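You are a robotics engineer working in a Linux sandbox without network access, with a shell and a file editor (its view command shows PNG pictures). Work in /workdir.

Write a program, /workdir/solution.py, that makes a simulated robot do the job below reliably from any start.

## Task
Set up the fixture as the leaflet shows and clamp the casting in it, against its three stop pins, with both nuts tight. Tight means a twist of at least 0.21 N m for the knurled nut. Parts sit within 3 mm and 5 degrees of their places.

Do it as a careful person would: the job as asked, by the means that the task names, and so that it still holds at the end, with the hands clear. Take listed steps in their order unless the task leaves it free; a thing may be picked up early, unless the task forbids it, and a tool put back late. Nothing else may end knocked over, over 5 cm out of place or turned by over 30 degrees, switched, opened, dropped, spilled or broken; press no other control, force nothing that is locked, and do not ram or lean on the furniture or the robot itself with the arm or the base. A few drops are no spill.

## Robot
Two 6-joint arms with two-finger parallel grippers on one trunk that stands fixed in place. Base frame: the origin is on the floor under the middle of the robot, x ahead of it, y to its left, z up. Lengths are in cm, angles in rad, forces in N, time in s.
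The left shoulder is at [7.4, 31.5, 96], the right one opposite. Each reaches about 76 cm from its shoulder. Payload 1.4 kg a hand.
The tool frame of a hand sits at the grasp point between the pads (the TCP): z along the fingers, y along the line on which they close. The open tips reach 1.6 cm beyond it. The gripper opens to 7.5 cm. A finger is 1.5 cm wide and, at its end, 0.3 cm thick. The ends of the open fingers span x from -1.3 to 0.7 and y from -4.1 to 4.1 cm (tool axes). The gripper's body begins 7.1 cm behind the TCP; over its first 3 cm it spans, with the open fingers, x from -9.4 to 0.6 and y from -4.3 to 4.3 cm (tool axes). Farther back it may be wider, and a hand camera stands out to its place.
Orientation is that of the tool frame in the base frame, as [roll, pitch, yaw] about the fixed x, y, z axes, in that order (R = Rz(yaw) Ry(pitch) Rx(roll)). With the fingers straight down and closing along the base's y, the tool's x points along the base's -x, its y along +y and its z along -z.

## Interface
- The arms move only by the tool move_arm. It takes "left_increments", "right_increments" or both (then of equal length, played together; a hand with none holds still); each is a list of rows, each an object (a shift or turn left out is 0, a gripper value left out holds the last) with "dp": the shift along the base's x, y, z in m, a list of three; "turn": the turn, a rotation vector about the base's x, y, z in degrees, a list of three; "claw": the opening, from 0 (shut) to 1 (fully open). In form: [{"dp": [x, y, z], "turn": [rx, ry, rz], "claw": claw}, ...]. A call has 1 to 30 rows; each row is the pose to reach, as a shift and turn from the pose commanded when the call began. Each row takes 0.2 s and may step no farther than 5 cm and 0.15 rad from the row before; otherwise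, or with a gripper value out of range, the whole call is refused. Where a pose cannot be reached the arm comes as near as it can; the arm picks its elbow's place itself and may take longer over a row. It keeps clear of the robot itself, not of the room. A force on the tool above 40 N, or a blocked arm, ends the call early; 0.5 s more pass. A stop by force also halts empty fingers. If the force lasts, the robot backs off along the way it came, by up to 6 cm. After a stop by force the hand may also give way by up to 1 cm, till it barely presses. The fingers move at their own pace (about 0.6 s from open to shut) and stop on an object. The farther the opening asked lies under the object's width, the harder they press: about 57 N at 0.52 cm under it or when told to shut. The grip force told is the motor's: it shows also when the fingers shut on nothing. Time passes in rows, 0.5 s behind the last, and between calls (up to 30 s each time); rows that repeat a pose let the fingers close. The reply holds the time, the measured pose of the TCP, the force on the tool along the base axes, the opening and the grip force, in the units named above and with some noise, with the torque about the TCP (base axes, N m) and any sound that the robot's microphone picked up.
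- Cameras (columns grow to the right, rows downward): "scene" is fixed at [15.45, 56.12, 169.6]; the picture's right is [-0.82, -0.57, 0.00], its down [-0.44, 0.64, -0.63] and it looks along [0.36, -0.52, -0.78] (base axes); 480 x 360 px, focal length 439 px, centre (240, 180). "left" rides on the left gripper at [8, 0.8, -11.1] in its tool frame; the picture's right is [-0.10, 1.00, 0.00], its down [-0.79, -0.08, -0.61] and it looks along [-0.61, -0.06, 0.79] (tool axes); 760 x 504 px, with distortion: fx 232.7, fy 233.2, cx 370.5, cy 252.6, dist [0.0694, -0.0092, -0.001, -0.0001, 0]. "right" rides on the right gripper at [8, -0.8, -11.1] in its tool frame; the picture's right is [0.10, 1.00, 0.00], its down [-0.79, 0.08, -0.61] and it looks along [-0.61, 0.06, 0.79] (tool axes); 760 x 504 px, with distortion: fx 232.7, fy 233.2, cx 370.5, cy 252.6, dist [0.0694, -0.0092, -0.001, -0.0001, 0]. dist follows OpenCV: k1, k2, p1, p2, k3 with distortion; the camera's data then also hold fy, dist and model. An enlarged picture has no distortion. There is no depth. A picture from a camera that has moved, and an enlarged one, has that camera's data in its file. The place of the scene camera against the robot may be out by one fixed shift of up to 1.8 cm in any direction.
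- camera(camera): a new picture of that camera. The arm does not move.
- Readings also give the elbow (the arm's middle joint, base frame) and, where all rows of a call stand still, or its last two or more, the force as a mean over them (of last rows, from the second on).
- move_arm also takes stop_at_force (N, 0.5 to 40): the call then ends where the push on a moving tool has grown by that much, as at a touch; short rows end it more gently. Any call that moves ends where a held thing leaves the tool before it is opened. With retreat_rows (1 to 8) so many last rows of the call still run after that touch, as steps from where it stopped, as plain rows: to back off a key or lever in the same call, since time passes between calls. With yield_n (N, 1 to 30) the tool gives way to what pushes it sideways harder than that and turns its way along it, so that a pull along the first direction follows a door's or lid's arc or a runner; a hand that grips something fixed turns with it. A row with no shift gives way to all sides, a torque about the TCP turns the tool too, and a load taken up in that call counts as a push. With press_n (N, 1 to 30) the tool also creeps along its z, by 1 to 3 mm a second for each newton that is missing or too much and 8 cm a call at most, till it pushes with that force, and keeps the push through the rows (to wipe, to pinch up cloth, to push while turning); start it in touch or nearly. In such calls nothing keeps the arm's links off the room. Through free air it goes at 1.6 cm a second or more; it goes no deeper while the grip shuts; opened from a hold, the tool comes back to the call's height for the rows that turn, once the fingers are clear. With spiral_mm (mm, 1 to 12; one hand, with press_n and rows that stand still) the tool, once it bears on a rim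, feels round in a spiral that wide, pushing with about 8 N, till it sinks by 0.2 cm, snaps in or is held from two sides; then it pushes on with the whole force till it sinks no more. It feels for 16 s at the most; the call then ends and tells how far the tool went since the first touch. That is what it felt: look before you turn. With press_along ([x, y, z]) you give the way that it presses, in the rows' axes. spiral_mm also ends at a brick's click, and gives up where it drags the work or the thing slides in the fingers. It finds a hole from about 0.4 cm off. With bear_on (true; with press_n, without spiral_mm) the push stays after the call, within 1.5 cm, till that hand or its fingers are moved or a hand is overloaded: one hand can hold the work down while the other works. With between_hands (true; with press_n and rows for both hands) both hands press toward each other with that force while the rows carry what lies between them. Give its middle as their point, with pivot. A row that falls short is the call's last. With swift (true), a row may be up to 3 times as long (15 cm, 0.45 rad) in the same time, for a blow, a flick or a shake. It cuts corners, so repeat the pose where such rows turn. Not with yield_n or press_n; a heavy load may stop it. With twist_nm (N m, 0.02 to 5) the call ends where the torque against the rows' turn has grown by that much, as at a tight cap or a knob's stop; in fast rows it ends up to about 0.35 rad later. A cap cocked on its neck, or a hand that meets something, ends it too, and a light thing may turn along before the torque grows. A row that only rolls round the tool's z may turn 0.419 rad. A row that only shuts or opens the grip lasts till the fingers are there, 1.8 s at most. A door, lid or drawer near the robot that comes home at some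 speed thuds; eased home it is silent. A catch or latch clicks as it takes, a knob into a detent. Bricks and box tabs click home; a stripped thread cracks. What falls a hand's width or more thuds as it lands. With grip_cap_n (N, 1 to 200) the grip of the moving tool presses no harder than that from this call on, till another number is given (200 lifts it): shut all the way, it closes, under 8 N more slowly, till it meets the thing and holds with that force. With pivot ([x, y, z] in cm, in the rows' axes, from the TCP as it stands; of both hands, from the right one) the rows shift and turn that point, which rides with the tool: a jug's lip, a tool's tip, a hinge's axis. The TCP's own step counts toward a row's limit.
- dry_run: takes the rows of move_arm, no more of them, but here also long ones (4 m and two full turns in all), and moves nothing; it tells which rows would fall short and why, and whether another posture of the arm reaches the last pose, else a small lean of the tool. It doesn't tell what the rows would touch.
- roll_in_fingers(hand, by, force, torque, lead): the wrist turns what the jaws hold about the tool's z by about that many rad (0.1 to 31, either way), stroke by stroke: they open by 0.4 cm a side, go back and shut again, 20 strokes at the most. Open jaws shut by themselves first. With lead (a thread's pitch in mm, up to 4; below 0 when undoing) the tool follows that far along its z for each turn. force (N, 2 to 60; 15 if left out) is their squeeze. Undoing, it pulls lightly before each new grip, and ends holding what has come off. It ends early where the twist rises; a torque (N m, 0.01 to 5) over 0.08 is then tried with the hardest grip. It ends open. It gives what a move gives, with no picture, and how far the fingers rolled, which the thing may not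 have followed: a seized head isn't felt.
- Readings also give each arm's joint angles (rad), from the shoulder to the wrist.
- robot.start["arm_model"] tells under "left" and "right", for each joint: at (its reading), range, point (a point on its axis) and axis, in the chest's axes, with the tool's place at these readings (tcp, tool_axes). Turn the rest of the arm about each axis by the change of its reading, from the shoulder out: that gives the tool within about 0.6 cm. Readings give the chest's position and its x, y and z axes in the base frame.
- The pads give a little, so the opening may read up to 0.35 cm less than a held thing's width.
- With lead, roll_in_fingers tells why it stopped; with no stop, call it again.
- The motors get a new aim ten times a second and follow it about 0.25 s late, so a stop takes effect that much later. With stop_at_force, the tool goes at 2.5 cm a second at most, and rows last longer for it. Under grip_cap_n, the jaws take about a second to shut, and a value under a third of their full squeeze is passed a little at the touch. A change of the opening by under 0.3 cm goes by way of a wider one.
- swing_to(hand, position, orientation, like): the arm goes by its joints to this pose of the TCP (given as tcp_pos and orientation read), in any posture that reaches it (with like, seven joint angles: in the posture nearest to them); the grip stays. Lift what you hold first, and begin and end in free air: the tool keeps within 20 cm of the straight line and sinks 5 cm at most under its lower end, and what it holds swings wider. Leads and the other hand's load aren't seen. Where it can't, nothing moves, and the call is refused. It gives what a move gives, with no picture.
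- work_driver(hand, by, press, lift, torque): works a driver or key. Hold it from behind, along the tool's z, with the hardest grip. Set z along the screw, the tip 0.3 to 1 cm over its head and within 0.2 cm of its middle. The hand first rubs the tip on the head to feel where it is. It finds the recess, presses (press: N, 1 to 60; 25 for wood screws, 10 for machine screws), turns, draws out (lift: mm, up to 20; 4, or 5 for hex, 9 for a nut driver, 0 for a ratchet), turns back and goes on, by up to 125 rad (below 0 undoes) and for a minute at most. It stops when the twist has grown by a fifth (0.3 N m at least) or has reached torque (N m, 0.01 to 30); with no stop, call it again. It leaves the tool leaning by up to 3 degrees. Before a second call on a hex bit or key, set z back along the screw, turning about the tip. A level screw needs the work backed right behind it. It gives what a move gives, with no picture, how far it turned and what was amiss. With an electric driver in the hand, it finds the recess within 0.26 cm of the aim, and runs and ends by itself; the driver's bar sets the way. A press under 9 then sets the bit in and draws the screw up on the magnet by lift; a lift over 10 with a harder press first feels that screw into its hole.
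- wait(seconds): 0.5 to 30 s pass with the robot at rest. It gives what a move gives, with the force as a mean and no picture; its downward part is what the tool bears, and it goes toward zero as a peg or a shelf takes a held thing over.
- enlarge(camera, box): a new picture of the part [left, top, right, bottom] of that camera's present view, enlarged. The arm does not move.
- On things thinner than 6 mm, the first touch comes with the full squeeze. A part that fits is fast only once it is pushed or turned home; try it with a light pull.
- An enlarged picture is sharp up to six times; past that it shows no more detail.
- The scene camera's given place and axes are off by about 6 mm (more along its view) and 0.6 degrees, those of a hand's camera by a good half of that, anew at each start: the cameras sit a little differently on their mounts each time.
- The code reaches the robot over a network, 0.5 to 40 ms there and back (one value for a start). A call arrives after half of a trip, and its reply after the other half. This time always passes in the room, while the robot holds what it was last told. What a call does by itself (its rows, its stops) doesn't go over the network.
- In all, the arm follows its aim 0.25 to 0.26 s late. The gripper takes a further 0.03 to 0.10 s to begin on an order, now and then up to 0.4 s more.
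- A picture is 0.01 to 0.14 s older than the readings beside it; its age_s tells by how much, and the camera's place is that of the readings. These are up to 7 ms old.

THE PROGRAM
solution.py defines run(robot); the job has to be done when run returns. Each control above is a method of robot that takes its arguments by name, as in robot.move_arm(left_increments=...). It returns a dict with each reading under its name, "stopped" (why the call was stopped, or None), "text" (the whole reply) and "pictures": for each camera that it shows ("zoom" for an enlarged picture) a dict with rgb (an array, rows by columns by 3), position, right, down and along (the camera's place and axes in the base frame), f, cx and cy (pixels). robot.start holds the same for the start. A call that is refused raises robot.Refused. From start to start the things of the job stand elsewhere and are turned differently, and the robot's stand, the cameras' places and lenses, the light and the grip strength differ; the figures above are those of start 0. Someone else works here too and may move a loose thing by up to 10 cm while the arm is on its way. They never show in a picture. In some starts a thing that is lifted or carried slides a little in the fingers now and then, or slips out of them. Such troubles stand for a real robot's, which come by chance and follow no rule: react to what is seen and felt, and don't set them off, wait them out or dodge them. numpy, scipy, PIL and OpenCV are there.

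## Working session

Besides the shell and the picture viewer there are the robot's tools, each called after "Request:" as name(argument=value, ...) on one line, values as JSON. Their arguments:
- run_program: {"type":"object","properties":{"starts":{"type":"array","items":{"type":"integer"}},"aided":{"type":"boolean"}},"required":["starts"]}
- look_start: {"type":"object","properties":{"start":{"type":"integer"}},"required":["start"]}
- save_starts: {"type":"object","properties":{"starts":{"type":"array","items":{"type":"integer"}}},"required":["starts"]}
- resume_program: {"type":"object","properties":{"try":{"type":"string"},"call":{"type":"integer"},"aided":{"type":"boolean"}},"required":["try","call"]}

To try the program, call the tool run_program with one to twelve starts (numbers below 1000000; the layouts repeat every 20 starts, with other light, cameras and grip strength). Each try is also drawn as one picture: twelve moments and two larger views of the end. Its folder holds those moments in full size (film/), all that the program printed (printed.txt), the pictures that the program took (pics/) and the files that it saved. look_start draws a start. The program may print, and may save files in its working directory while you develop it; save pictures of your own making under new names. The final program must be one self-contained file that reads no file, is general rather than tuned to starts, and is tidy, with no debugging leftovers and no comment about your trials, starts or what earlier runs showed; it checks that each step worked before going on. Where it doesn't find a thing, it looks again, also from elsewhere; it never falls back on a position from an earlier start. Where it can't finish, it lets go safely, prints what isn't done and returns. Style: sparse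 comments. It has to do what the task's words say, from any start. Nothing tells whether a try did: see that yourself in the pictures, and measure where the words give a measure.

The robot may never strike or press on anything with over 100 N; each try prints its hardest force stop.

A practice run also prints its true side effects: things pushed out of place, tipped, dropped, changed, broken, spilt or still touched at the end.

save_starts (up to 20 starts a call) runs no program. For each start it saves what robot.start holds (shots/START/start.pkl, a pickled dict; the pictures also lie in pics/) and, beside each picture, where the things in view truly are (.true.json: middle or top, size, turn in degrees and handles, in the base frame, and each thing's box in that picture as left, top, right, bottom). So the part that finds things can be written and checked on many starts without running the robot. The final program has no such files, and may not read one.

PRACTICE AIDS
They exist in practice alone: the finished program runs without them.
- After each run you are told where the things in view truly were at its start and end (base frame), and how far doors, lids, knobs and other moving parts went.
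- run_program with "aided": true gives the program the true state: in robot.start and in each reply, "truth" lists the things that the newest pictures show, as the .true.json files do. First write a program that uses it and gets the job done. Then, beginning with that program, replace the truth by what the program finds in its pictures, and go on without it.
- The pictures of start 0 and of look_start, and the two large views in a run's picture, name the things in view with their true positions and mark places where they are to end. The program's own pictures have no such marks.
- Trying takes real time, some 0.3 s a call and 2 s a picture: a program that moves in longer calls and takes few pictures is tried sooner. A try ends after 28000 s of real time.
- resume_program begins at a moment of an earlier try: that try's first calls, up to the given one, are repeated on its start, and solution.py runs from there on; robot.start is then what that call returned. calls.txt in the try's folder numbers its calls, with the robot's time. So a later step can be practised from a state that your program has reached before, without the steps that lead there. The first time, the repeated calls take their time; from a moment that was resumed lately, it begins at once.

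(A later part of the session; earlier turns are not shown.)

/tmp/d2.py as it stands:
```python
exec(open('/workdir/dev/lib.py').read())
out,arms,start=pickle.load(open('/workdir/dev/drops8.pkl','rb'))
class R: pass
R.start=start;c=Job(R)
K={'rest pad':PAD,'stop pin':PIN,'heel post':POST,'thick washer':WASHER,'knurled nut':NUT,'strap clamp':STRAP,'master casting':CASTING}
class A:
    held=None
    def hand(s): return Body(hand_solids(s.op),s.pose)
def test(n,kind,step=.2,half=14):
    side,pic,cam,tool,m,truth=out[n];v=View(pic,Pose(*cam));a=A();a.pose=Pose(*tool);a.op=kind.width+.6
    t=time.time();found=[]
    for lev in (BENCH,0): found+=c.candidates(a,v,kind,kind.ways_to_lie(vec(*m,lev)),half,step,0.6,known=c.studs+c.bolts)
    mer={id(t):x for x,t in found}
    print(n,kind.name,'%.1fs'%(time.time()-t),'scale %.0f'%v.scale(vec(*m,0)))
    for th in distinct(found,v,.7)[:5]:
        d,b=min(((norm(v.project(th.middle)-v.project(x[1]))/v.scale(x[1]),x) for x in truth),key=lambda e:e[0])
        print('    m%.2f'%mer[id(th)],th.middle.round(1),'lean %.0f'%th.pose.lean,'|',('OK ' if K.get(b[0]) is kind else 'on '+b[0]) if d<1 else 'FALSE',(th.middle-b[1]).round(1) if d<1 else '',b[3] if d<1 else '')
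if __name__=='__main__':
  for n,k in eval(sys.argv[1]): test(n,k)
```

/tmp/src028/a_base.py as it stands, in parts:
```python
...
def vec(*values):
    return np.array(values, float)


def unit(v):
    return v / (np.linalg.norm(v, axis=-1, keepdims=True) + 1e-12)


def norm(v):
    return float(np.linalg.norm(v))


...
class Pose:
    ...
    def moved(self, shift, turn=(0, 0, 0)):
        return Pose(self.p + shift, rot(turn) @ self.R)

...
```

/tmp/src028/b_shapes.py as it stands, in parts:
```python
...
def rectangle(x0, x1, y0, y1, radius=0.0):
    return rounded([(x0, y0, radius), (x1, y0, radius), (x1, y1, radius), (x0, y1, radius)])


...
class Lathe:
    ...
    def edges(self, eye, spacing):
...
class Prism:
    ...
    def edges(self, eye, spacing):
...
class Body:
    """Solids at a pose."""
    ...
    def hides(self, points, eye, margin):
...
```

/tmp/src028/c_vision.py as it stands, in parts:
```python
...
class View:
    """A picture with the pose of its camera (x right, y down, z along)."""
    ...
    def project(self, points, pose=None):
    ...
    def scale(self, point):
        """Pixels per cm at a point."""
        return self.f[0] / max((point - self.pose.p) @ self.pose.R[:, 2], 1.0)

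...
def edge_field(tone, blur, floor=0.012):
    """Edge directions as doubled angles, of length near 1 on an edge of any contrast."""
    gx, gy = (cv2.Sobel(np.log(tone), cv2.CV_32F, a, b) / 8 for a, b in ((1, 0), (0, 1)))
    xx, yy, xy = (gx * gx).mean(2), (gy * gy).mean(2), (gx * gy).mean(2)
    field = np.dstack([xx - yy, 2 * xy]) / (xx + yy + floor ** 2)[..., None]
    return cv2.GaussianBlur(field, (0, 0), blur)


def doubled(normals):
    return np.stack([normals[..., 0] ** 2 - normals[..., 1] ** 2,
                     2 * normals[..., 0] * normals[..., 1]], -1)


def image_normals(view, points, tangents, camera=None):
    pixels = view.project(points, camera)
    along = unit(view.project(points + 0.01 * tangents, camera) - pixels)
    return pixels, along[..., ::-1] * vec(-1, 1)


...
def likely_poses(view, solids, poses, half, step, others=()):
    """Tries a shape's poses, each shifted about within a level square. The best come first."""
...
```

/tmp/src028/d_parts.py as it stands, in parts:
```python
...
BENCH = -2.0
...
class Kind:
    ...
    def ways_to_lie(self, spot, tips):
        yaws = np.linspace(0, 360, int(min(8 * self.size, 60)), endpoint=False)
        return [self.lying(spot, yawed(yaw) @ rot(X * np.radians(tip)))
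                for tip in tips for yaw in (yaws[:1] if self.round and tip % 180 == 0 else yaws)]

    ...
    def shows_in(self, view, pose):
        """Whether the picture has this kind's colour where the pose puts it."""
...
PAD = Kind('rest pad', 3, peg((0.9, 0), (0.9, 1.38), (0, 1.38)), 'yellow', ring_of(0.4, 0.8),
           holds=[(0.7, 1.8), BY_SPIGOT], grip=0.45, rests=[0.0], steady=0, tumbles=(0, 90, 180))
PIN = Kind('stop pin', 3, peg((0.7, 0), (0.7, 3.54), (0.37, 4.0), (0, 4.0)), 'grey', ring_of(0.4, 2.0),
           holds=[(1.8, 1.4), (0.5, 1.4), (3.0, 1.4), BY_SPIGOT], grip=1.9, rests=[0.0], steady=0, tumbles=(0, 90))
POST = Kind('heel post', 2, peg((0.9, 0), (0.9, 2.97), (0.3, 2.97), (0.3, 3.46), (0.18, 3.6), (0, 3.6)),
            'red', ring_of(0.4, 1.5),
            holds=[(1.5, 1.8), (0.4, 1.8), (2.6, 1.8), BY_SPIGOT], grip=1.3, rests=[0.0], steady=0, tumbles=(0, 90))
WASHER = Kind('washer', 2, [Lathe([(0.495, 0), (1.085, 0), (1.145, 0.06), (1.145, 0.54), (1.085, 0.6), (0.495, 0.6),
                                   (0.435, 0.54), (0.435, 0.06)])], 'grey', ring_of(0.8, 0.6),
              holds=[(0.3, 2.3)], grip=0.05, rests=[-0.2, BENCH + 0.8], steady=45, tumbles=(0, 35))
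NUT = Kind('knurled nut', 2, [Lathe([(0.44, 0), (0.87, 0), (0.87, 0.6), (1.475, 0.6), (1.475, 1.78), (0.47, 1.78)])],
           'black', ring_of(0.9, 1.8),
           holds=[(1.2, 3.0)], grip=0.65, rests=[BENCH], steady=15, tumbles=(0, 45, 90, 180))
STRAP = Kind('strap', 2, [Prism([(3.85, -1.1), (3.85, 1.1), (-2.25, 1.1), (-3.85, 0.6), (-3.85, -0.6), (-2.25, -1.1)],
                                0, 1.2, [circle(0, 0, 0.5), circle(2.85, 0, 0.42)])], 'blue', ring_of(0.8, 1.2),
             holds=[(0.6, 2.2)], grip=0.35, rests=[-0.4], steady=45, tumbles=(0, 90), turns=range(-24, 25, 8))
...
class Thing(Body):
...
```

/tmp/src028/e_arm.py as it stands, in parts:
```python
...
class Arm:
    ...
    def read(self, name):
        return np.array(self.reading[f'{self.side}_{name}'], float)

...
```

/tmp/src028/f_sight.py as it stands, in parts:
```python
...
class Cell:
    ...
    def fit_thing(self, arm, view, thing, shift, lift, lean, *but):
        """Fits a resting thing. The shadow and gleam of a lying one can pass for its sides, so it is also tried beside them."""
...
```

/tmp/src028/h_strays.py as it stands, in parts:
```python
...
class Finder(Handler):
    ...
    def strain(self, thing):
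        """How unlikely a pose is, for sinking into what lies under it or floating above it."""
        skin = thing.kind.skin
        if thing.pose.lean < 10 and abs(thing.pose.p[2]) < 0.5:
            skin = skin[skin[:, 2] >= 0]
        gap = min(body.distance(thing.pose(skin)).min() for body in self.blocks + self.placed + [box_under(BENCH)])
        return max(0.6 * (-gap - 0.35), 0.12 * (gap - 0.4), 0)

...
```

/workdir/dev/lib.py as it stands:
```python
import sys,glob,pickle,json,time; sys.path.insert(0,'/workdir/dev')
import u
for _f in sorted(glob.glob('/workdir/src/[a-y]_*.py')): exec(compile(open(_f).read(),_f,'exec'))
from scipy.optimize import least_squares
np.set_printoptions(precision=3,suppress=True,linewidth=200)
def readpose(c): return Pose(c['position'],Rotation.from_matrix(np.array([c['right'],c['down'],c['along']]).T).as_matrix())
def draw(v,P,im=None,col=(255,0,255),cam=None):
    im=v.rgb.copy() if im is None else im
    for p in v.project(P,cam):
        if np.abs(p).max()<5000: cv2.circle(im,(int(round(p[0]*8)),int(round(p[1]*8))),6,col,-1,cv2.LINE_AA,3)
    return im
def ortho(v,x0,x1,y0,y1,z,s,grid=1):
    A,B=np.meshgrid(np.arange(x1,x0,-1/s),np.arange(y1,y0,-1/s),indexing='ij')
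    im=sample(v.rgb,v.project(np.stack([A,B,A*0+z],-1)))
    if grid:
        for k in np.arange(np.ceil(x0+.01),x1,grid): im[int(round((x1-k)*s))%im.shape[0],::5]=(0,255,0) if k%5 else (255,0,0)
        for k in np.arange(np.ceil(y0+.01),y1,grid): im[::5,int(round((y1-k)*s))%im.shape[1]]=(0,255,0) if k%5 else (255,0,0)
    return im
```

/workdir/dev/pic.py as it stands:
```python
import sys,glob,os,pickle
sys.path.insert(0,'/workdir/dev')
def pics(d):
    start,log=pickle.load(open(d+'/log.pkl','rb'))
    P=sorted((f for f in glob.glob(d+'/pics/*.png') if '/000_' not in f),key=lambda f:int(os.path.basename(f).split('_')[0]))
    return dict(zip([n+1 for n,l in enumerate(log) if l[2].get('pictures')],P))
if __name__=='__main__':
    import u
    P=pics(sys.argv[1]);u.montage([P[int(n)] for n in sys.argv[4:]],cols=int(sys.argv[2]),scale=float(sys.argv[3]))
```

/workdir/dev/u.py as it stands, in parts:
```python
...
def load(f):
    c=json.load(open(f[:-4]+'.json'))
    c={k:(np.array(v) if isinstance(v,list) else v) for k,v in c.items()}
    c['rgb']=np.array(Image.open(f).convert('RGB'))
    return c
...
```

```bash
cd /workdir; grep -h " held " runs/02[5-8]*/dbg.txt | awk '{n=0; for(i=4;i<=NF && $i !~ /^\[/;i++) n++; if(n>1) print}' | cut -c1-150 | awk '{print}' | head -120; python3 dev/pic.py runs/028_start4 2 1 391 381
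```

```text
029  held True 0.79 0.83* 0.71 0.86 0.85 [ 0.09  0.03 -0.34 -0.26  0.74  0.17] at [ 3.25  3.78  2.20] 1.64 -4.55
055  held True 0.73 0.53 0.74* 0.66 0.82 [-0.18 -0.02  0.30 -0.19  0.55  0.04] at [-3.92  3.08  1.84] 0.75 -18.5
099  held True 0.85* 0.72 0.84 [ 0.03 -0.04  0.00  0.78  0.57 -0.45] at [ 5.65  7.41  1.82] 1.31 -24.61
124  held True 0.84* 0.71 0.83 0.83 0.83 [-0.03  0.02 -0.01 -0.40  0.17  0.35] at [ 5.40 -5.23  1.81] 1.16 -36.88
176  held True 0.90* 0.73 0.85 [-0.06 -0.02 -0.06  0.41  0.26 -0.39] at [ 9.84  3.15  2.41] 1.1 -7.13
199  held True 0.83* 0.72 0.70 0.84 0.85 [ 0.02 -0.02 -0.03  0.13  1.77 -0.08] at [-9.86  3.34  2.06] 1.68 1.96
227  held True 0.96* 0.89 0.92 [-0.04 -0.00 -0.02 -0.77 -0.11  0.53] at [ 6.89  3.08  9.07] 0.54 -37.8
254  held True 0.95* 0.94 0.90 [ 0.00 -0.00 -0.02  0.30  0.06 -0.11] at [-6.98  3.44  8.64] 0.45 -43.43
030  held True 0.94 0.75 0.95* [-0.21 -0.02  0.25 -0.03 -0.20  0.03] at [ 7.19  3.53  8.31] 0.5 -22.72
160  held True 0.82 0.85* 0.70 0.84 0.84 [ 0.23  0.02 -0.21 -0.09  0.94  0.02] at [-7.35  3.48  8.58] 1.01 -20.41
029  held True 0.88 0.94* 0.57 [ 0.20  0.00 -0.25 -0.21  1.06  0.12] at [ 3.50  3.65  2.10] 1.77 -5.38
039  held False 0.42 0.49 0.40 [ 0.00  0.00  0.00  0.00  0.00  0.00] at [ 3.85  3.51 -1.38] 0.14 -4.56
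052  held True 0.89* 0.78 0.78 [ 0.05 -0.02 -0.01 -0.02  1.48  0.01] at [-0.22 -6.17  2.18] 1.58 -41.66
079  held True 0.27 0.39 0.28 0.92* 0.70 [-0.26 -0.02 -0.06 -0.04  1.28  0.02] at [-3.89  3.16  2.18] 1.39 -14.6
116  held True 0.82* 0.78 0.79 0.85 0.71 [-0.07  0.01 -0.03 -0.11  0.13  0.08] at [ 5.04 -5.47  1.73] 1.66 -6.46
145  held True 0.88* 0.87 0.85 [-0.12  0.00 -0.07 -0.08  0.42  0.04] at [ 6.11  6.95  2.37] 0.43 3.09
168  held True 0.87* 0.84 0.79 [ 0.02 -0.02 -0.02  0.32  0.64 -0.17] at [-2.90 -9.19  2.01] 1.94 -44.26
194  held True 0.91* 0.68 0.86 [-0.00 -0.02 -0.06  0.32  1.55 -0.26] at [ 9.93  3.21  2.84] 1.45 -7.87
215  held True 0.79* 0.67 0.76 0.82 0.83 [-0.01 -0.01 -0.03 -0.18  1.79  0.12] at [-10.02   3.72   2.06] 1.78 0.94
243  held True 0.93* 0.90 0.89 [-0.02  0.06 -0.11 -0.22  0.24  0.03] at [-1.20 -3.90  8.69] 0.58 0.9
270  held True 0.80 0.82* 0.53 0.83 0.84 [ 0.08 -0.02 -0.33  0.13  0.60  0.35] at [-9.06 -5.84  2.11] 1.0 -49.98
285  held True 0.93* 0.72 0.86 [-0.01 -0.01 -0.00  0.29  0.27 -0.03] at [ 6.43  3.53  7.49] 1.9 -0.58
312  held True 0.88* 0.84 0.68 [ 0.05  0.01 -0.03  0.16  0.00  0.10] at [-9.26 -6.37  1.72] 1.64 109.96
330  held True 0.85* 0.68 0.80 [-0.11  0.00 -0.05 -0.08 -0.10 -0.07] at [-6.86  3.58  8.14] 0.28 -179.8
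351  held True 0.97* 0.96 0.85 [ 0.04  0.00 -0.00 -0.49 -0.01  0.30] at [ 6.78  3.27  8.70] 0.12 -38.8
376  held True 0.90 0.91* 0.88 [ 0.11  0.01 -0.23  0.02  1.02 -0.01] at [-6.97  3.72  8.58] 1.87 -89.18
402  held True 0.98* 0.76 0.92 [-0.06 -0.00 -0.01  0.07 -0.19 -0.06] at [ 7.01  3.63  8.50] 0.22 -15.65
487  held True 0.89* 0.54 0.72 [-0.08 -0.01 -0.05 -0.01  0.14 -0.00] at [-7.12  3.43  8.37] 0.63 -13.64
054  held True 0.93* 0.82 0.75 [-0.09  0.01 -0.06 -0.13  1.11  0.09] at [ 3.55  3.55  2.07] 1.55 -4.98
029  held True 0.85 0.90* 0.60 [ 0.15  0.01 -0.27 -0.01  0.64  0.01] at [ 3.29  3.78  2.10] 1.34 -3.98
038  held False 0.44 0.48 0.44 [ 0.00  0.00  0.00  0.00  0.00  0.00] at [ 3.88  3.52 -1.39] 0.07 -3.72
051  held True 0.74 0.78 0.70 0.88 0.90* [ 0.04 -0.02 -0.09  0.05  1.99 -0.03] at [-0.23 -6.13  2.28] 2.02 -39.68
076  held True 0.86* 0.61 0.74 [-0.06 -0.01 -0.01 -0.35  1.26  0.11] at [-3.97  3.20  2.08] 0.93 -13.69
098  held True 0.76* 0.61 0.73 0.77 0.80 [ 0.02  0.00  0.01 -0.07  0.30  0.06] at [ 5.71 -5.00  2.04] 0.94 -35.14
124  held True 0.86* 0.82 0.82 [-0.06  0.00 -0.01 -0.08 -0.12  0.04] at [ 5.69  6.92  2.05] 0.58 3.35
159  held True 0.82* 0.70 0.75 0.80 0.81 [-0.03 -0.01 -0.00  0.06  0.27 -0.04] at [-2.32 -9.27  2.10] 0.92 -43.04
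185  held True 0.78* 0.67 0.57 0.77 0.81 [-0.02 -0.01 -0.09 -0.05  1.38  0.04] at [ 9.69  3.31  2.67] 1.42 -6.74
210  held True 0.80* 0.54 0.65 0.81 0.84 [ 0.01  0.01 -0.05 -0.35  2.16  0.22] at [-9.99  3.51  2.18] 2.47 2.3
234  held True 0.94* 0.80 0.91 [-0.16  0.01 -0.15  0.95 -0.09 -0.55] at [-1.32 -4.04  9.13] 1.11 0.73
236  held True 0.95* 0.91 0.93 [-0.00  0.00 -0.03  0.27 -0.12  0.07] at [-0.71 -4.79  5.18] 0.6 -0.55
240  held True 0.94 0.91 0.95* [-0.02  0.00  0.05 -0.32  0.00 -0.10] at [-0.68 -4.60  1.93] 0.26 0.02
260  held True 0.84* 0.83 0.48 0.84 0.84 [ 0.14  0.00 -0.08  0.44  0.43  0.05] at [-9.41 -5.12  2.50] 1.7 -50.31
276  held True 0.91* 0.79 0.87 [-0.00 -0.01  0.01 -0.00 -0.01 -0.31] at [ 6.45  3.52  7.67] 1.27 -0.05
309  held True 0.83 0.83* 0.74 0.84 0.41 [ 0.03  0.01 -0.12 -0.46  0.29  0.37] at [-8.51 -6.23  2.69] 0.47 109.56
324  held True 0.80* 0.69 0.68 0.79 0.75 [-0.05  0.01 -0.06 -0.02 -0.12  0.25] at [-7.11  3.40  8.21] 0.31 179.81
353  held True 0.77* 0.69 0.75 0.77 0.78 [-0.02  0.00 -0.06  0.85 -0.53 -0.00] at [-8.01 38.10  1.21] 20.03 -127.0
376  held True 0.93* 0.89 0.88 [ 0.01 -0.00  0.04  0.17  0.25 -0.12] at [ 7.07  3.37  8.36] 0.28 -37.7
407  held True 0.90* 0.89 0.86 [ 0.08 -0.00  0.07 -0.03  0.07  0.01] at [-6.96  3.40  8.31] 0.88 -88.68
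428  held True 0.71 0.60 0.91* [-0.20 -0.01  0.33  0.02 -0.47 -0.03] at [ 7.03  3.63  8.61] 0.21 -12.4
030  held True 0.95* 0.80 0.84 [ 0.18 -0.00  0.14 -0.34  0.87  0.22] at [ 3.66  3.33  1.86] 1.13 -4.48
058  held True 0.72 0.61 0.77 0.89 0.90* [-0.19 -0.02 -0.04  0.01  3.15  0.00] at [-0.32 -6.09  2.01] 3.59 -40.16
071  held False 0.41 0.44 0.41 [ 0.00  0.00  0.00  0.00  0.00  0.00] at [-0.02 -5.98 -1.39] 0.14 -40.09
084  held True 0.89* 0.53 0.79 [-0.11 -0.01 -0.03 -0.26  1.05  0.08] at [-3.95  3.20  2.29] 1.1 -14.42
094  held False 0.44 0.43 0.43 [ 0.00  0.00  0.00  0.00  0.00  0.00] at [-3.85  3.45 -1.46] 0.28 -14.04
107  held True 0.83* 0.70 0.74 0.82 0.83 [ 0.00 -0.01 -0.02 -0.04  0.37  0.04] at [ 5.71 -5.05  2.15] 1.02 -35.17
140  held True 0.90* 0.81 0.84 [-0.07 -0.00 -0.05 -0.04  0.23  0.02] at [ 5.76  6.96  2.51] 0.07 -25.93
161  held True 0.83* 0.79 0.73 0.83 0.88 [-0.11 -0.00 -0.02 -0.19 -0.46  0.12] at [-2.10 -9.19  2.21] 0.41 -43.12
191  held True 0.82 0.72 0.80 0.90 0.91* [ 0.12 -0.01 -0.11 -0.20  2.29  0.15] at [ 9.55  3.35  2.45] 2.12 -7.44
211  held True 0.82* 0.57 0.73 0.85 0.85 [ 0.01 -0.00 -0.03 -0.50  2.05  0.32] at [-10.05   3.57   2.15] 2.4 1.38
235  held True 0.21 0.24 0.21 0.91 0.91* [ 0.15 -0.02  0.65  0.70  0.84 -2.16] at [-0.80 -4.33  8.19] 1.6 2.4
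237  held True 0.91* 0.89 0.89 [-0.02 -0.00  0.01  0.03 -0.30 -0.03] at [-0.64 -4.61  4.40] 0.71 -0.25
240  held True 0.92* 0.89 0.91 [ 0.01  0.00 -0.01 -0.08  0.21  0.02] at [-0.70 -4.48  2.47] 0.5 0.01
263  held True 0.78 0.80* 0.62 0.78 0.78 [ 0.06  0.00 -0.21  0.42  0.93 -0.10] at [-9.26 -6.30  2.72] 1.45 -50.1
408  held True 0.80* 0.79 0.55 0.82 0.79 [ 0.03  0.01 -0.09  0.24  0.21 -0.00] at [-9.35 -5.93  2.72] 0.8 -49.73
508  held True 0.91* 0.81 0.75 [-0.04 -0.01 -0.07 -0.01  0.19 -0.10] at [ 6.15  3.69  7.66] 2.14 -0.01
540  held True 0.78 0.78* 0.74 0.78 0.80 [ 0.00  0.01 -0.16  0.16  0.78  0.11] at [ -8.47 -29.87   0.80] 1.62 -0.53
561  held True 0.74* 0.72 0.57 0.76 0.75 [ 0.03  0.02 -0.08  0.06 -1.79  0.25] at [-8.83 -6.48  2.74] 1.13 109.66
603  held True 0.85* 0.57 0.65 [-0.05 -0.01 -0.03 -0.08  0.31 -0.14] at [-7.18  3.64  8.10] 1.12 -179.77
650  held True 0.95* 0.94 0.92 [ 0.01 -0.01  0.02 -0.57 -0.03  0.34] at [ 6.68  3.26  8.63] 0.84 -36.6
052  held True 0.88* 0.84 0.66 [ 0.02 -0.01 -0.04  0.04  0.41 -0.02] at [ 3.56  3.46  2.01] 0.78 -4.52
065  held False 0.43 0.42 0.46 [ 0.00  0.00  0.00  0.00  0.00  0.00] at [ 3.90  3.50 -1.40] 0.17 -4.15
103  held True 0.64* 0.54 0.59 0.65 0.64 [ 0.00 -0.01  0.03  0.05  0.29  0.10] at [-12.21  30.55   1.64] 90.62 165.03
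136  held True 0.78 0.75 0.84* 0.78 0.61 [-0.16 -0.03  0.31  0.44  0.18 -0.50] at [-8.58 30.19  0.33] 1.47 89.09
155  held True 0.82 0.83 0.63 0.94* 0.93 [ 0.24 -0.02 -0.10 -0.18  1.93  0.08] at [-0.22 -6.34  1.50] 1.97 -37.96
205  held True 0.75 0.51 0.84* 0.79 0.73 [-0.24 -0.06  0.27  0.00 -2.50  0.07] at [-10.46  30.78   1.60] 91.95 -149.53
267  held True 0.80* 0.62 0.76 0.33 0.33 [ 0.02 -0.04  0.05 -0.78  0.11  0.78] at [-8.11 28.74  1.39] 88.9 -179.94
301  held True 0.76 0.74 0.79* 0.64 0.62 [-0.22  0.01  0.32 -0.78 -0.03  0.84] at [-8.27 30.21  0.28] 1.77 90.08
321  held True 0.77 0.63 0.86* [-0.24 -0.04  0.23 -0.07 -0.38  0.02] at [-3.26  3.04  1.56] 1.49 -16.44
366  held True 0.78* 0.75 0.73 0.68 0.69 [ 0.08 -0.02  0.00  0.27 -0.08 -0.58] at [-9.08 40.54  1.43] 89.74 15.52
391  held True 0.81 0.72 0.70 0.80 0.90* [ 0.46 -0.08  0.45  0.96 10.18  0.70] at [-11.73  21.11   0.41] 9.53 -30.53
411  held True 0.76* 0.68 0.71 0.75 0.76 [-0.01  0.01 -0.03 -0.18 -0.56 -0.57] at [-7.84  5.86  3.47] 88.8 165.05
444  held True 0.83* 0.71 0.82 0.81 0.82 [ 0.12  0.02  0.07 -0.42  0.90  0.53] at [-7.09  8.95  1.71] 2.69 59.86
463  held True 0.82* 0.75 0.60 0.85 0.80 [ 0.05 -0.01 -0.04 -0.00  0.52 -0.00] at [ 5.80 -4.90  1.88] 1.02 -21.03
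```

View /tmp/m.png

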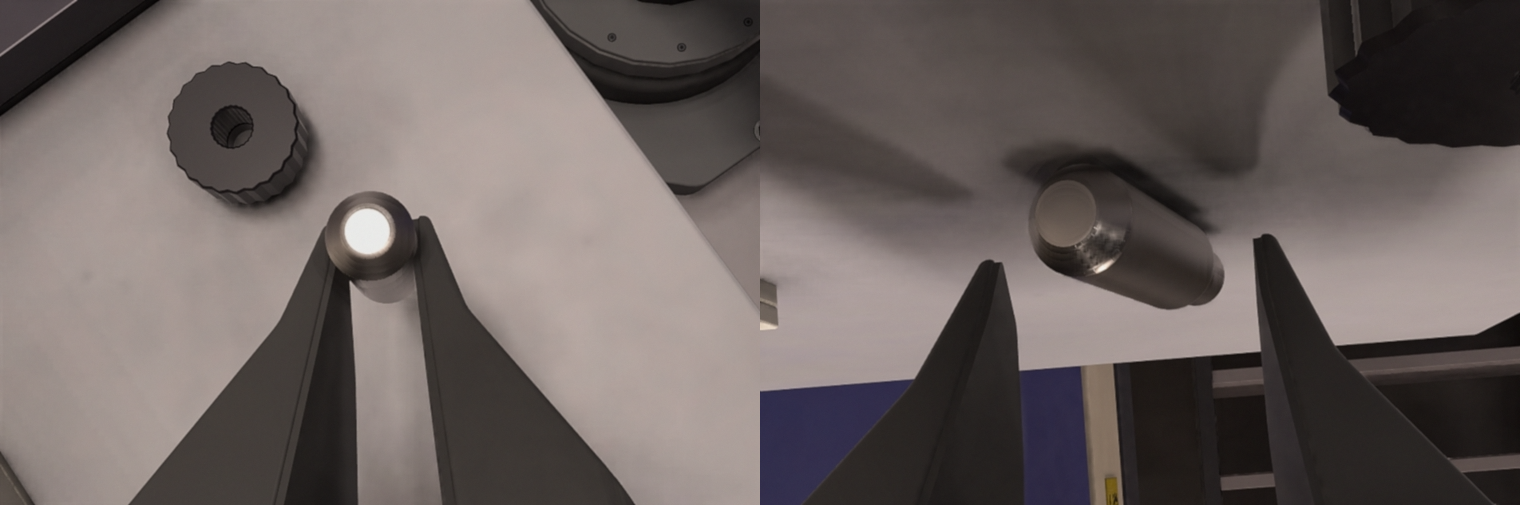

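```bash
cd /workdir; cat > /tmp/t7.py <<'E'
__name__='x';exec(open('/tmp/d2.py').read())
c.blocks.append(Body([Prism(rectangle(-1.0,9.0,16,34),BENCH,0)],Pose()))
BAL=float(sys.argv[3])
def agree2(view, field, points, tangents, shifts, camera=None, bal=None):
    bal=BAL if bal is None else bal
    camera = camera or view.pose
    lens = camera.R @ np.array([[view.f[0], 0, 0], [0, view.f[1], 0], [*view.centre, 1]])
    u, v, depth = (np.float32(a)[:, None] + np.float32(b)
                   for a, b in zip((shifts @ lens).T, ((points - camera.p) @ lens).T))
    depth = np.maximum(depth, 0.1)
    normals = doubled(image_normals(view, points, tangents, camera)[1])
    w=np.exp(3*(normals@normals.T-1)).mean(1)**-bal
    found = cv2.remap(field, u / depth, v / depth, cv2.INTER_NEAREST)
    return found.reshape(len(shifts), -1) @ np.float32(normals*(w/w.sum())[:,None]).ravel()
agreement=agree2
def cand(self, arm, view, kind, poses, half, step, lift, apart=1.0, others=(), known=()):
        found, tried = [], []
        step=step * max(1, kind.size / 4) ** 0.5
        fine=edge_field(view.tone,1.0)
        for pose in likely_poses(view, kind.solids, poses, half, step, others):
            thing = Thing(kind, pose)
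            middle = thing.middle
            beyond = middle[None] + 3 * unit(middle - view.pose.p)
            if (any(norm(middle - point) < apart and axis @ pose.R[:, 2] > 0.96 for point, axis in tried)
                    or not kind.shows_in(view, pose) or any(body.hides(beyond, view.pose.p, 0)[0] for body in known)):
                continue
            tried.append((middle, pose.R[:, 2]))
            fit = self.fit_thing(arm, view, thing, max(lift, 0.3), lift, 0.01 + 0.1 * (lift - 0.1))
            th=Thing(kind,fit.pose);p,t=th.edges(view.pose.p,.15)
            if not len(p): continue
            s=[agree2(view,fine,th.pose(p),t@th.pose.R.T,np.zeros((1,3)),bal=b)[0] for b in (0,.7,1)]
            seen=len(th.edges(view.pose.p,.15,[Body(b.solids,b.pose.moved(-.3*Z)) for b in c.blocks],.08)[0])/len(p)
            found.append((fit.support,*s,seen,c.strain(th),th))
            if len(tried) > 7:
                break
        return found
def test(n,kind,step=.19,half=14):
    side,pic,cam,tool,m,truth=out[n];v=View(pic,Pose(*cam));a=A();a.pose=Pose(*tool);a.op=7.5
    found=[]
    for lev in (BENCH,0): found+=cand(c,a,v,kind,kind.ways_to_lie(vec(*m,lev),kind.tumbles),half,step,0.6,known=c.studs+c.bolts)
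    rows=[]
    for *sc,th in found:
        d,b=min(((norm(v.project(th.middle)-v.project(x[1]))/v.scale(x[1]),x) for x in truth),key=lambda e:e[0])
        ok=K.get(b[0]) is kind and d<.6 and min(abs(th.pose.lean-b[3]),abs(th.pose.lean+b[3]-180) if kind in(WASHER,STRAP) else 99)<20
        rows.append((n,kind.name,'OK' if ok and norm(th.middle-b[1])<1.3 else 'DEPTH' if ok else 'same' if d<1.5 and K.get(b[0]) is kind else 'on' if d<1.5 else 'FALSE',*sc,th.pose.lean,tuple(np.round(b[1],1)) if d<1.5 else tuple(th.middle.round())))
    return rows
rows=[]
for n in eval(sys.argv[1]):
    for k in (PAD,PIN,POST,WASHER,NUT,STRAP): rows+=test(n,k)
pickle.dump(rows,open(sys.argv[2],'wb'))
E
python3 - <<'E'
import pickle
out,arms,start=pickle.load(open('/workdir/dev/drops8.pkl','rb'));print([(n,v[0],v[4]) for n,v in out.items()])
E
cat > /tmp/t8.py <<'E'
import pickle,numpy as np,sys
rows=sum((pickle.load(open(f,'rb')) for f in sys.argv[1:]),[])
np.set_printoptions(linewidth=200)
for k in sorted({r[1] for r in rows}):
    print(k)
    for nm,j in (('b0',4),('b.7',5),('b1',6)):
        f=lambda r:r[3]*min(1,r[7]/.7)+r[j]-r[8]-.25*np.sin(2*np.radians(r[9]))**2
        best={}
        for r in rows:
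            if r[1]==k and r[2]=='OK': best[r[0],r[-1]]=max(best.get((r[0],r[-1]),0),f(r))
        print('  ',nm,'OK',np.round(sorted(best.values()),2),'FALSE',np.round(sorted(f(r) for r in rows if r[1]==k and r[2]=='FALSE')[-5:],2),'on',np.round(sorted(f(r) for r in rows if r[1]==k and r[2]=='on')[-2:],2),'same',np.round(sorted(f(r) for r in rows if r[1]==k and r[2]=='same')[-2:],2))
E
```

```text
[(33, 'left', (2, 26)), (48, 'left', (2, 26)), (63, 'left', (2, 26)), (80, 'left', (2, 26)), (95, 'left', (2, 26)), (110, 'left', (2, 26)), (126, 'left', (2, 26)), (145, 'left', (2, 26)), (160, 'left', (2, 26)), (187, 'left', (2, 26)), (203, 'left', (2, 26)), (220, 'left', (2, 26)), (237, 'right', (2, -26)), (254, 'right', (2, -26)), (270, 'right', (2, -26)), (276, 'left', (-6, 26)), (277, 'left', (10, 26)), (278, 'left', (0, 0)), (281, 'left', (-6, 26)), (282, 'left', (10, 26)), (283, 'left', (0, 0)), (286, 'left', (-6, 26)), (287, 'left', (10, 26)), (288, 'left', (0, 0)), (291, 'left', (-6, 26)), (292, 'left', (10, 26)), (293, 'left', (0, 0)), (296, 'left', (-6, 26)), (297, 'left', (10, 26)), (298, 'left', (0, 0)), (302, 'right', (-6, -26)), (303, 'right', (10, -26)), (304, 'right', (0, 0)), (307, 'right', (-6, -26)), (308, 'right', (10, -26)), (309, 'right', (0, 0)), (312, 'right', (-6, -26)), (313, 'right', (10, -26)), (314, 'right', (0, 0)), (317, 'right', (-6, -26)), (318, 'right', (10, -26)), (319, 'right', (0, 0)), (322, 'right', (-6, -26)), (323, 'right', (10, -26)), (324, 'right', (0, 0))]
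```

```bash
cd /workdir; export OMP_NUM_THREADS=1 OPENBLAS_NUM_THREADS=1; time (python3 /tmp/t7.py "[276,277,278,282,288,303]" /tmp/r0.pkl 0 & python3 /tmp/t7.py "[276,277,278,282,288,303]" /tmp/r1.pkl 0.8; wait); python3 /tmp/t8.py /tmp/r0.pkl; echo; python3 /tmp/t8.py /tmp/r1.pkl
```

```text
heel post
   b0 OK [1.41 1.57 1.58] FALSE [-0.15  0.21  0.38  0.46  0.47] on [] same [1.04 1.04]
   b.7 OK [1.38 1.55 1.55] FALSE [-0.15  0.24  0.39  0.43  0.46] on [] same [0.95 0.95]
   b1 OK [1.36 1.53 1.54] FALSE [-0.15  0.24  0.39  0.42  0.45] on [] same [0.9  0.92]
knurled nut
   b0 OK [1.23 1.25 1.38 1.38] FALSE [0.76 0.77 0.8  0.85 0.92] on [1.02 1.04] same [1.18 1.24]
   b.7 OK [1.21 1.23 1.38 1.38] FALSE [0.66 0.68 0.72 0.79 0.93] on [0.89 0.98] same [1.15 1.22]
   b1 OK [1.19 1.22 1.37 1.39] FALSE [0.6  0.63 0.7  0.79 0.94] on [0.83 0.95] same [1.14 1.22]
rest pad
   b0 OK [0.7  0.7  0.77 0.83 1.05 1.41] FALSE [0.53 0.56 0.61 0.76 0.89] on [0.58 0.64] same [1.02 1.06]
   b.7 OK [0.67 0.69 0.75 0.77 1.   1.38] FALSE [0.51 0.55 0.68 0.83 0.83] on [0.63 0.68] same [1.   1.06]
   b1 OK [0.66 0.69 0.74 0.75 0.98 1.36] FALSE [0.5  0.54 0.7  0.8  0.85] on [0.63 0.71] same [1.   1.06]
stop pin
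   b0 OK [0.94 1.07 1.13 1.45 1.48 1.51 1.53 1.59 1.66] FALSE [0.99 1.04 1.11 1.17 1.2 ] on [0.7  0.71] same [0.95 1.1 ]
   b.7 OK [0.87 0.93 0.99 1.32 1.37 1.4  1.46 1.46 1.56] FALSE [0.86 0.88 0.89 0.96 0.99] on [0.76 0.77] same [0.86 0.95]
   b1 OK [0.84 0.88 0.94 1.28 1.31 1.37 1.41 1.43 1.52] FALSE [0.81 0.84 0.86 0.91 0.96] on [0.78 0.81] same [0.83 0.89]
strap
   b0 OK [1.55] FALSE [0.42 0.44 0.57 0.68 0.7 ] on [0.74 0.85] same [0.71 1.08]
   b.7 OK [1.54] FALSE [0.43 0.44 0.51 0.62 0.65] on [0.73 0.8 ] same [0.71 1.06]
   b1 OK [1.54] FALSE [0.43 0.43 0.47 0.59 0.63] on [0.73 0.79] same [0.7  1.07]
washer
   b0 OK [1.56 1.57 1.61] FALSE [0.98 1.   1.28 1.35 1.4 ] on [0.81 0.81] same [0.91 0.92]
   b.7 OK [1.56 1.56 1.6 ] FALSE [0.65 0.94 0.95 1.05 1.11] on [0.73 0.8 ] same [0.92 0.92]
   b1 OK [1.56 1.56 1.6 ] FALSE [0.59 0.7  0.81 0.87 0.91] on [0.73 0.8 ] same [0.92 0.92]

heel post
   b0 OK [1.41 1.57 1.58] FALSE [-0.15  0.21  0.38  0.39  0.47] on [] same [1.04 1.04]
   b.7 OK [1.38 1.55 1.55] FALSE [-0.15  0.24  0.37  0.39  0.46] on [] same [0.95 0.95]
   b1 OK [1.36 1.53 1.54] FALSE [-0.15  0.24  0.35  0.39  0.45] on [] same [0.92 0.92]
knurled nut
   b0 OK [1.23 1.25 1.38 1.38] FALSE [0.75 0.76 0.77 0.88 0.92] on [1.01 1.02] same [1.18 1.24]
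   b.7 OK [1.21 1.23 1.38 1.38] FALSE [0.73 0.77 0.79 0.88 0.93] on [0.89 0.95] same [1.15 1.22]
   b1 OK [1.19 1.22 1.37 1.39] FALSE [0.73 0.78 0.79 0.87 0.94] on [0.83 0.91] same [1.14 1.22]
rest pad
   b0 OK [0.69 0.7  0.83 1.05 1.41] FALSE [0.61 0.61 0.61 0.76 0.89] on [0.56 0.58] same [1.02 1.06]
   b.7 OK [0.63 0.67 0.77 1.   1.38] FALSE [0.68 0.71 0.74 0.83 0.83] on [0.66 0.68] same [1.   1.06]
   b1 OK [0.61 0.66 0.74 0.98 1.36] FALSE [0.7  0.75 0.78 0.8  0.85] on [0.69 0.71] same [1.   1.06]
stop pin
   b0 OK [1.12 1.13 1.45 1.48 1.53 1.66] FALSE [0.79 0.79 0.8  0.82 0.84] on [0.7  0.74] same [0.85 0.92]
   b.7 OK [0.99 1.   1.32 1.4  1.46 1.56] FALSE [0.77 0.78 0.79 0.81 0.89] on [0.77 0.81] same [0.74 0.83]
   b1 OK [0.94 0.95 1.28 1.37 1.43 1.52] FALSE [0.79 0.79 0.81 0.86 0.96] on [0.81 0.84] same [0.7  0.79]
strap
   b0 OK [1.55] FALSE [0.42 0.44 0.51 0.59 0.81] on [0.74 0.83] same [0.7  1.08]
   b.7 OK [1.54] FALSE [0.43 0.44 0.44 0.56 0.76] on [0.73 0.77] same [0.7  1.06]
   b1 OK [1.54] FALSE [0.4  0.43 0.43 0.54 0.74] on [0.73 0.75] same [0.69 1.07]
washer
   b0 OK [1.56 1.57 1.61] FALSE [0.96 1.   1.   1.01 1.03] on [0.8  0.86] same [0.91 0.92]
   b.7 OK [1.56 1.56 1.6 ] FALSE [0.95 0.95 0.95 0.96 1.02] on [0.8  0.86] same [0.92 0.92]
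   b1 OK [1.56 1.56 1.6 ] FALSE [0.92 0.93 0.95 0.96 1.02] on [0.8  0.86] same [0.92 0.92]
real	4m13.777s
user	8m10.081s
sys	0m2.617s
```

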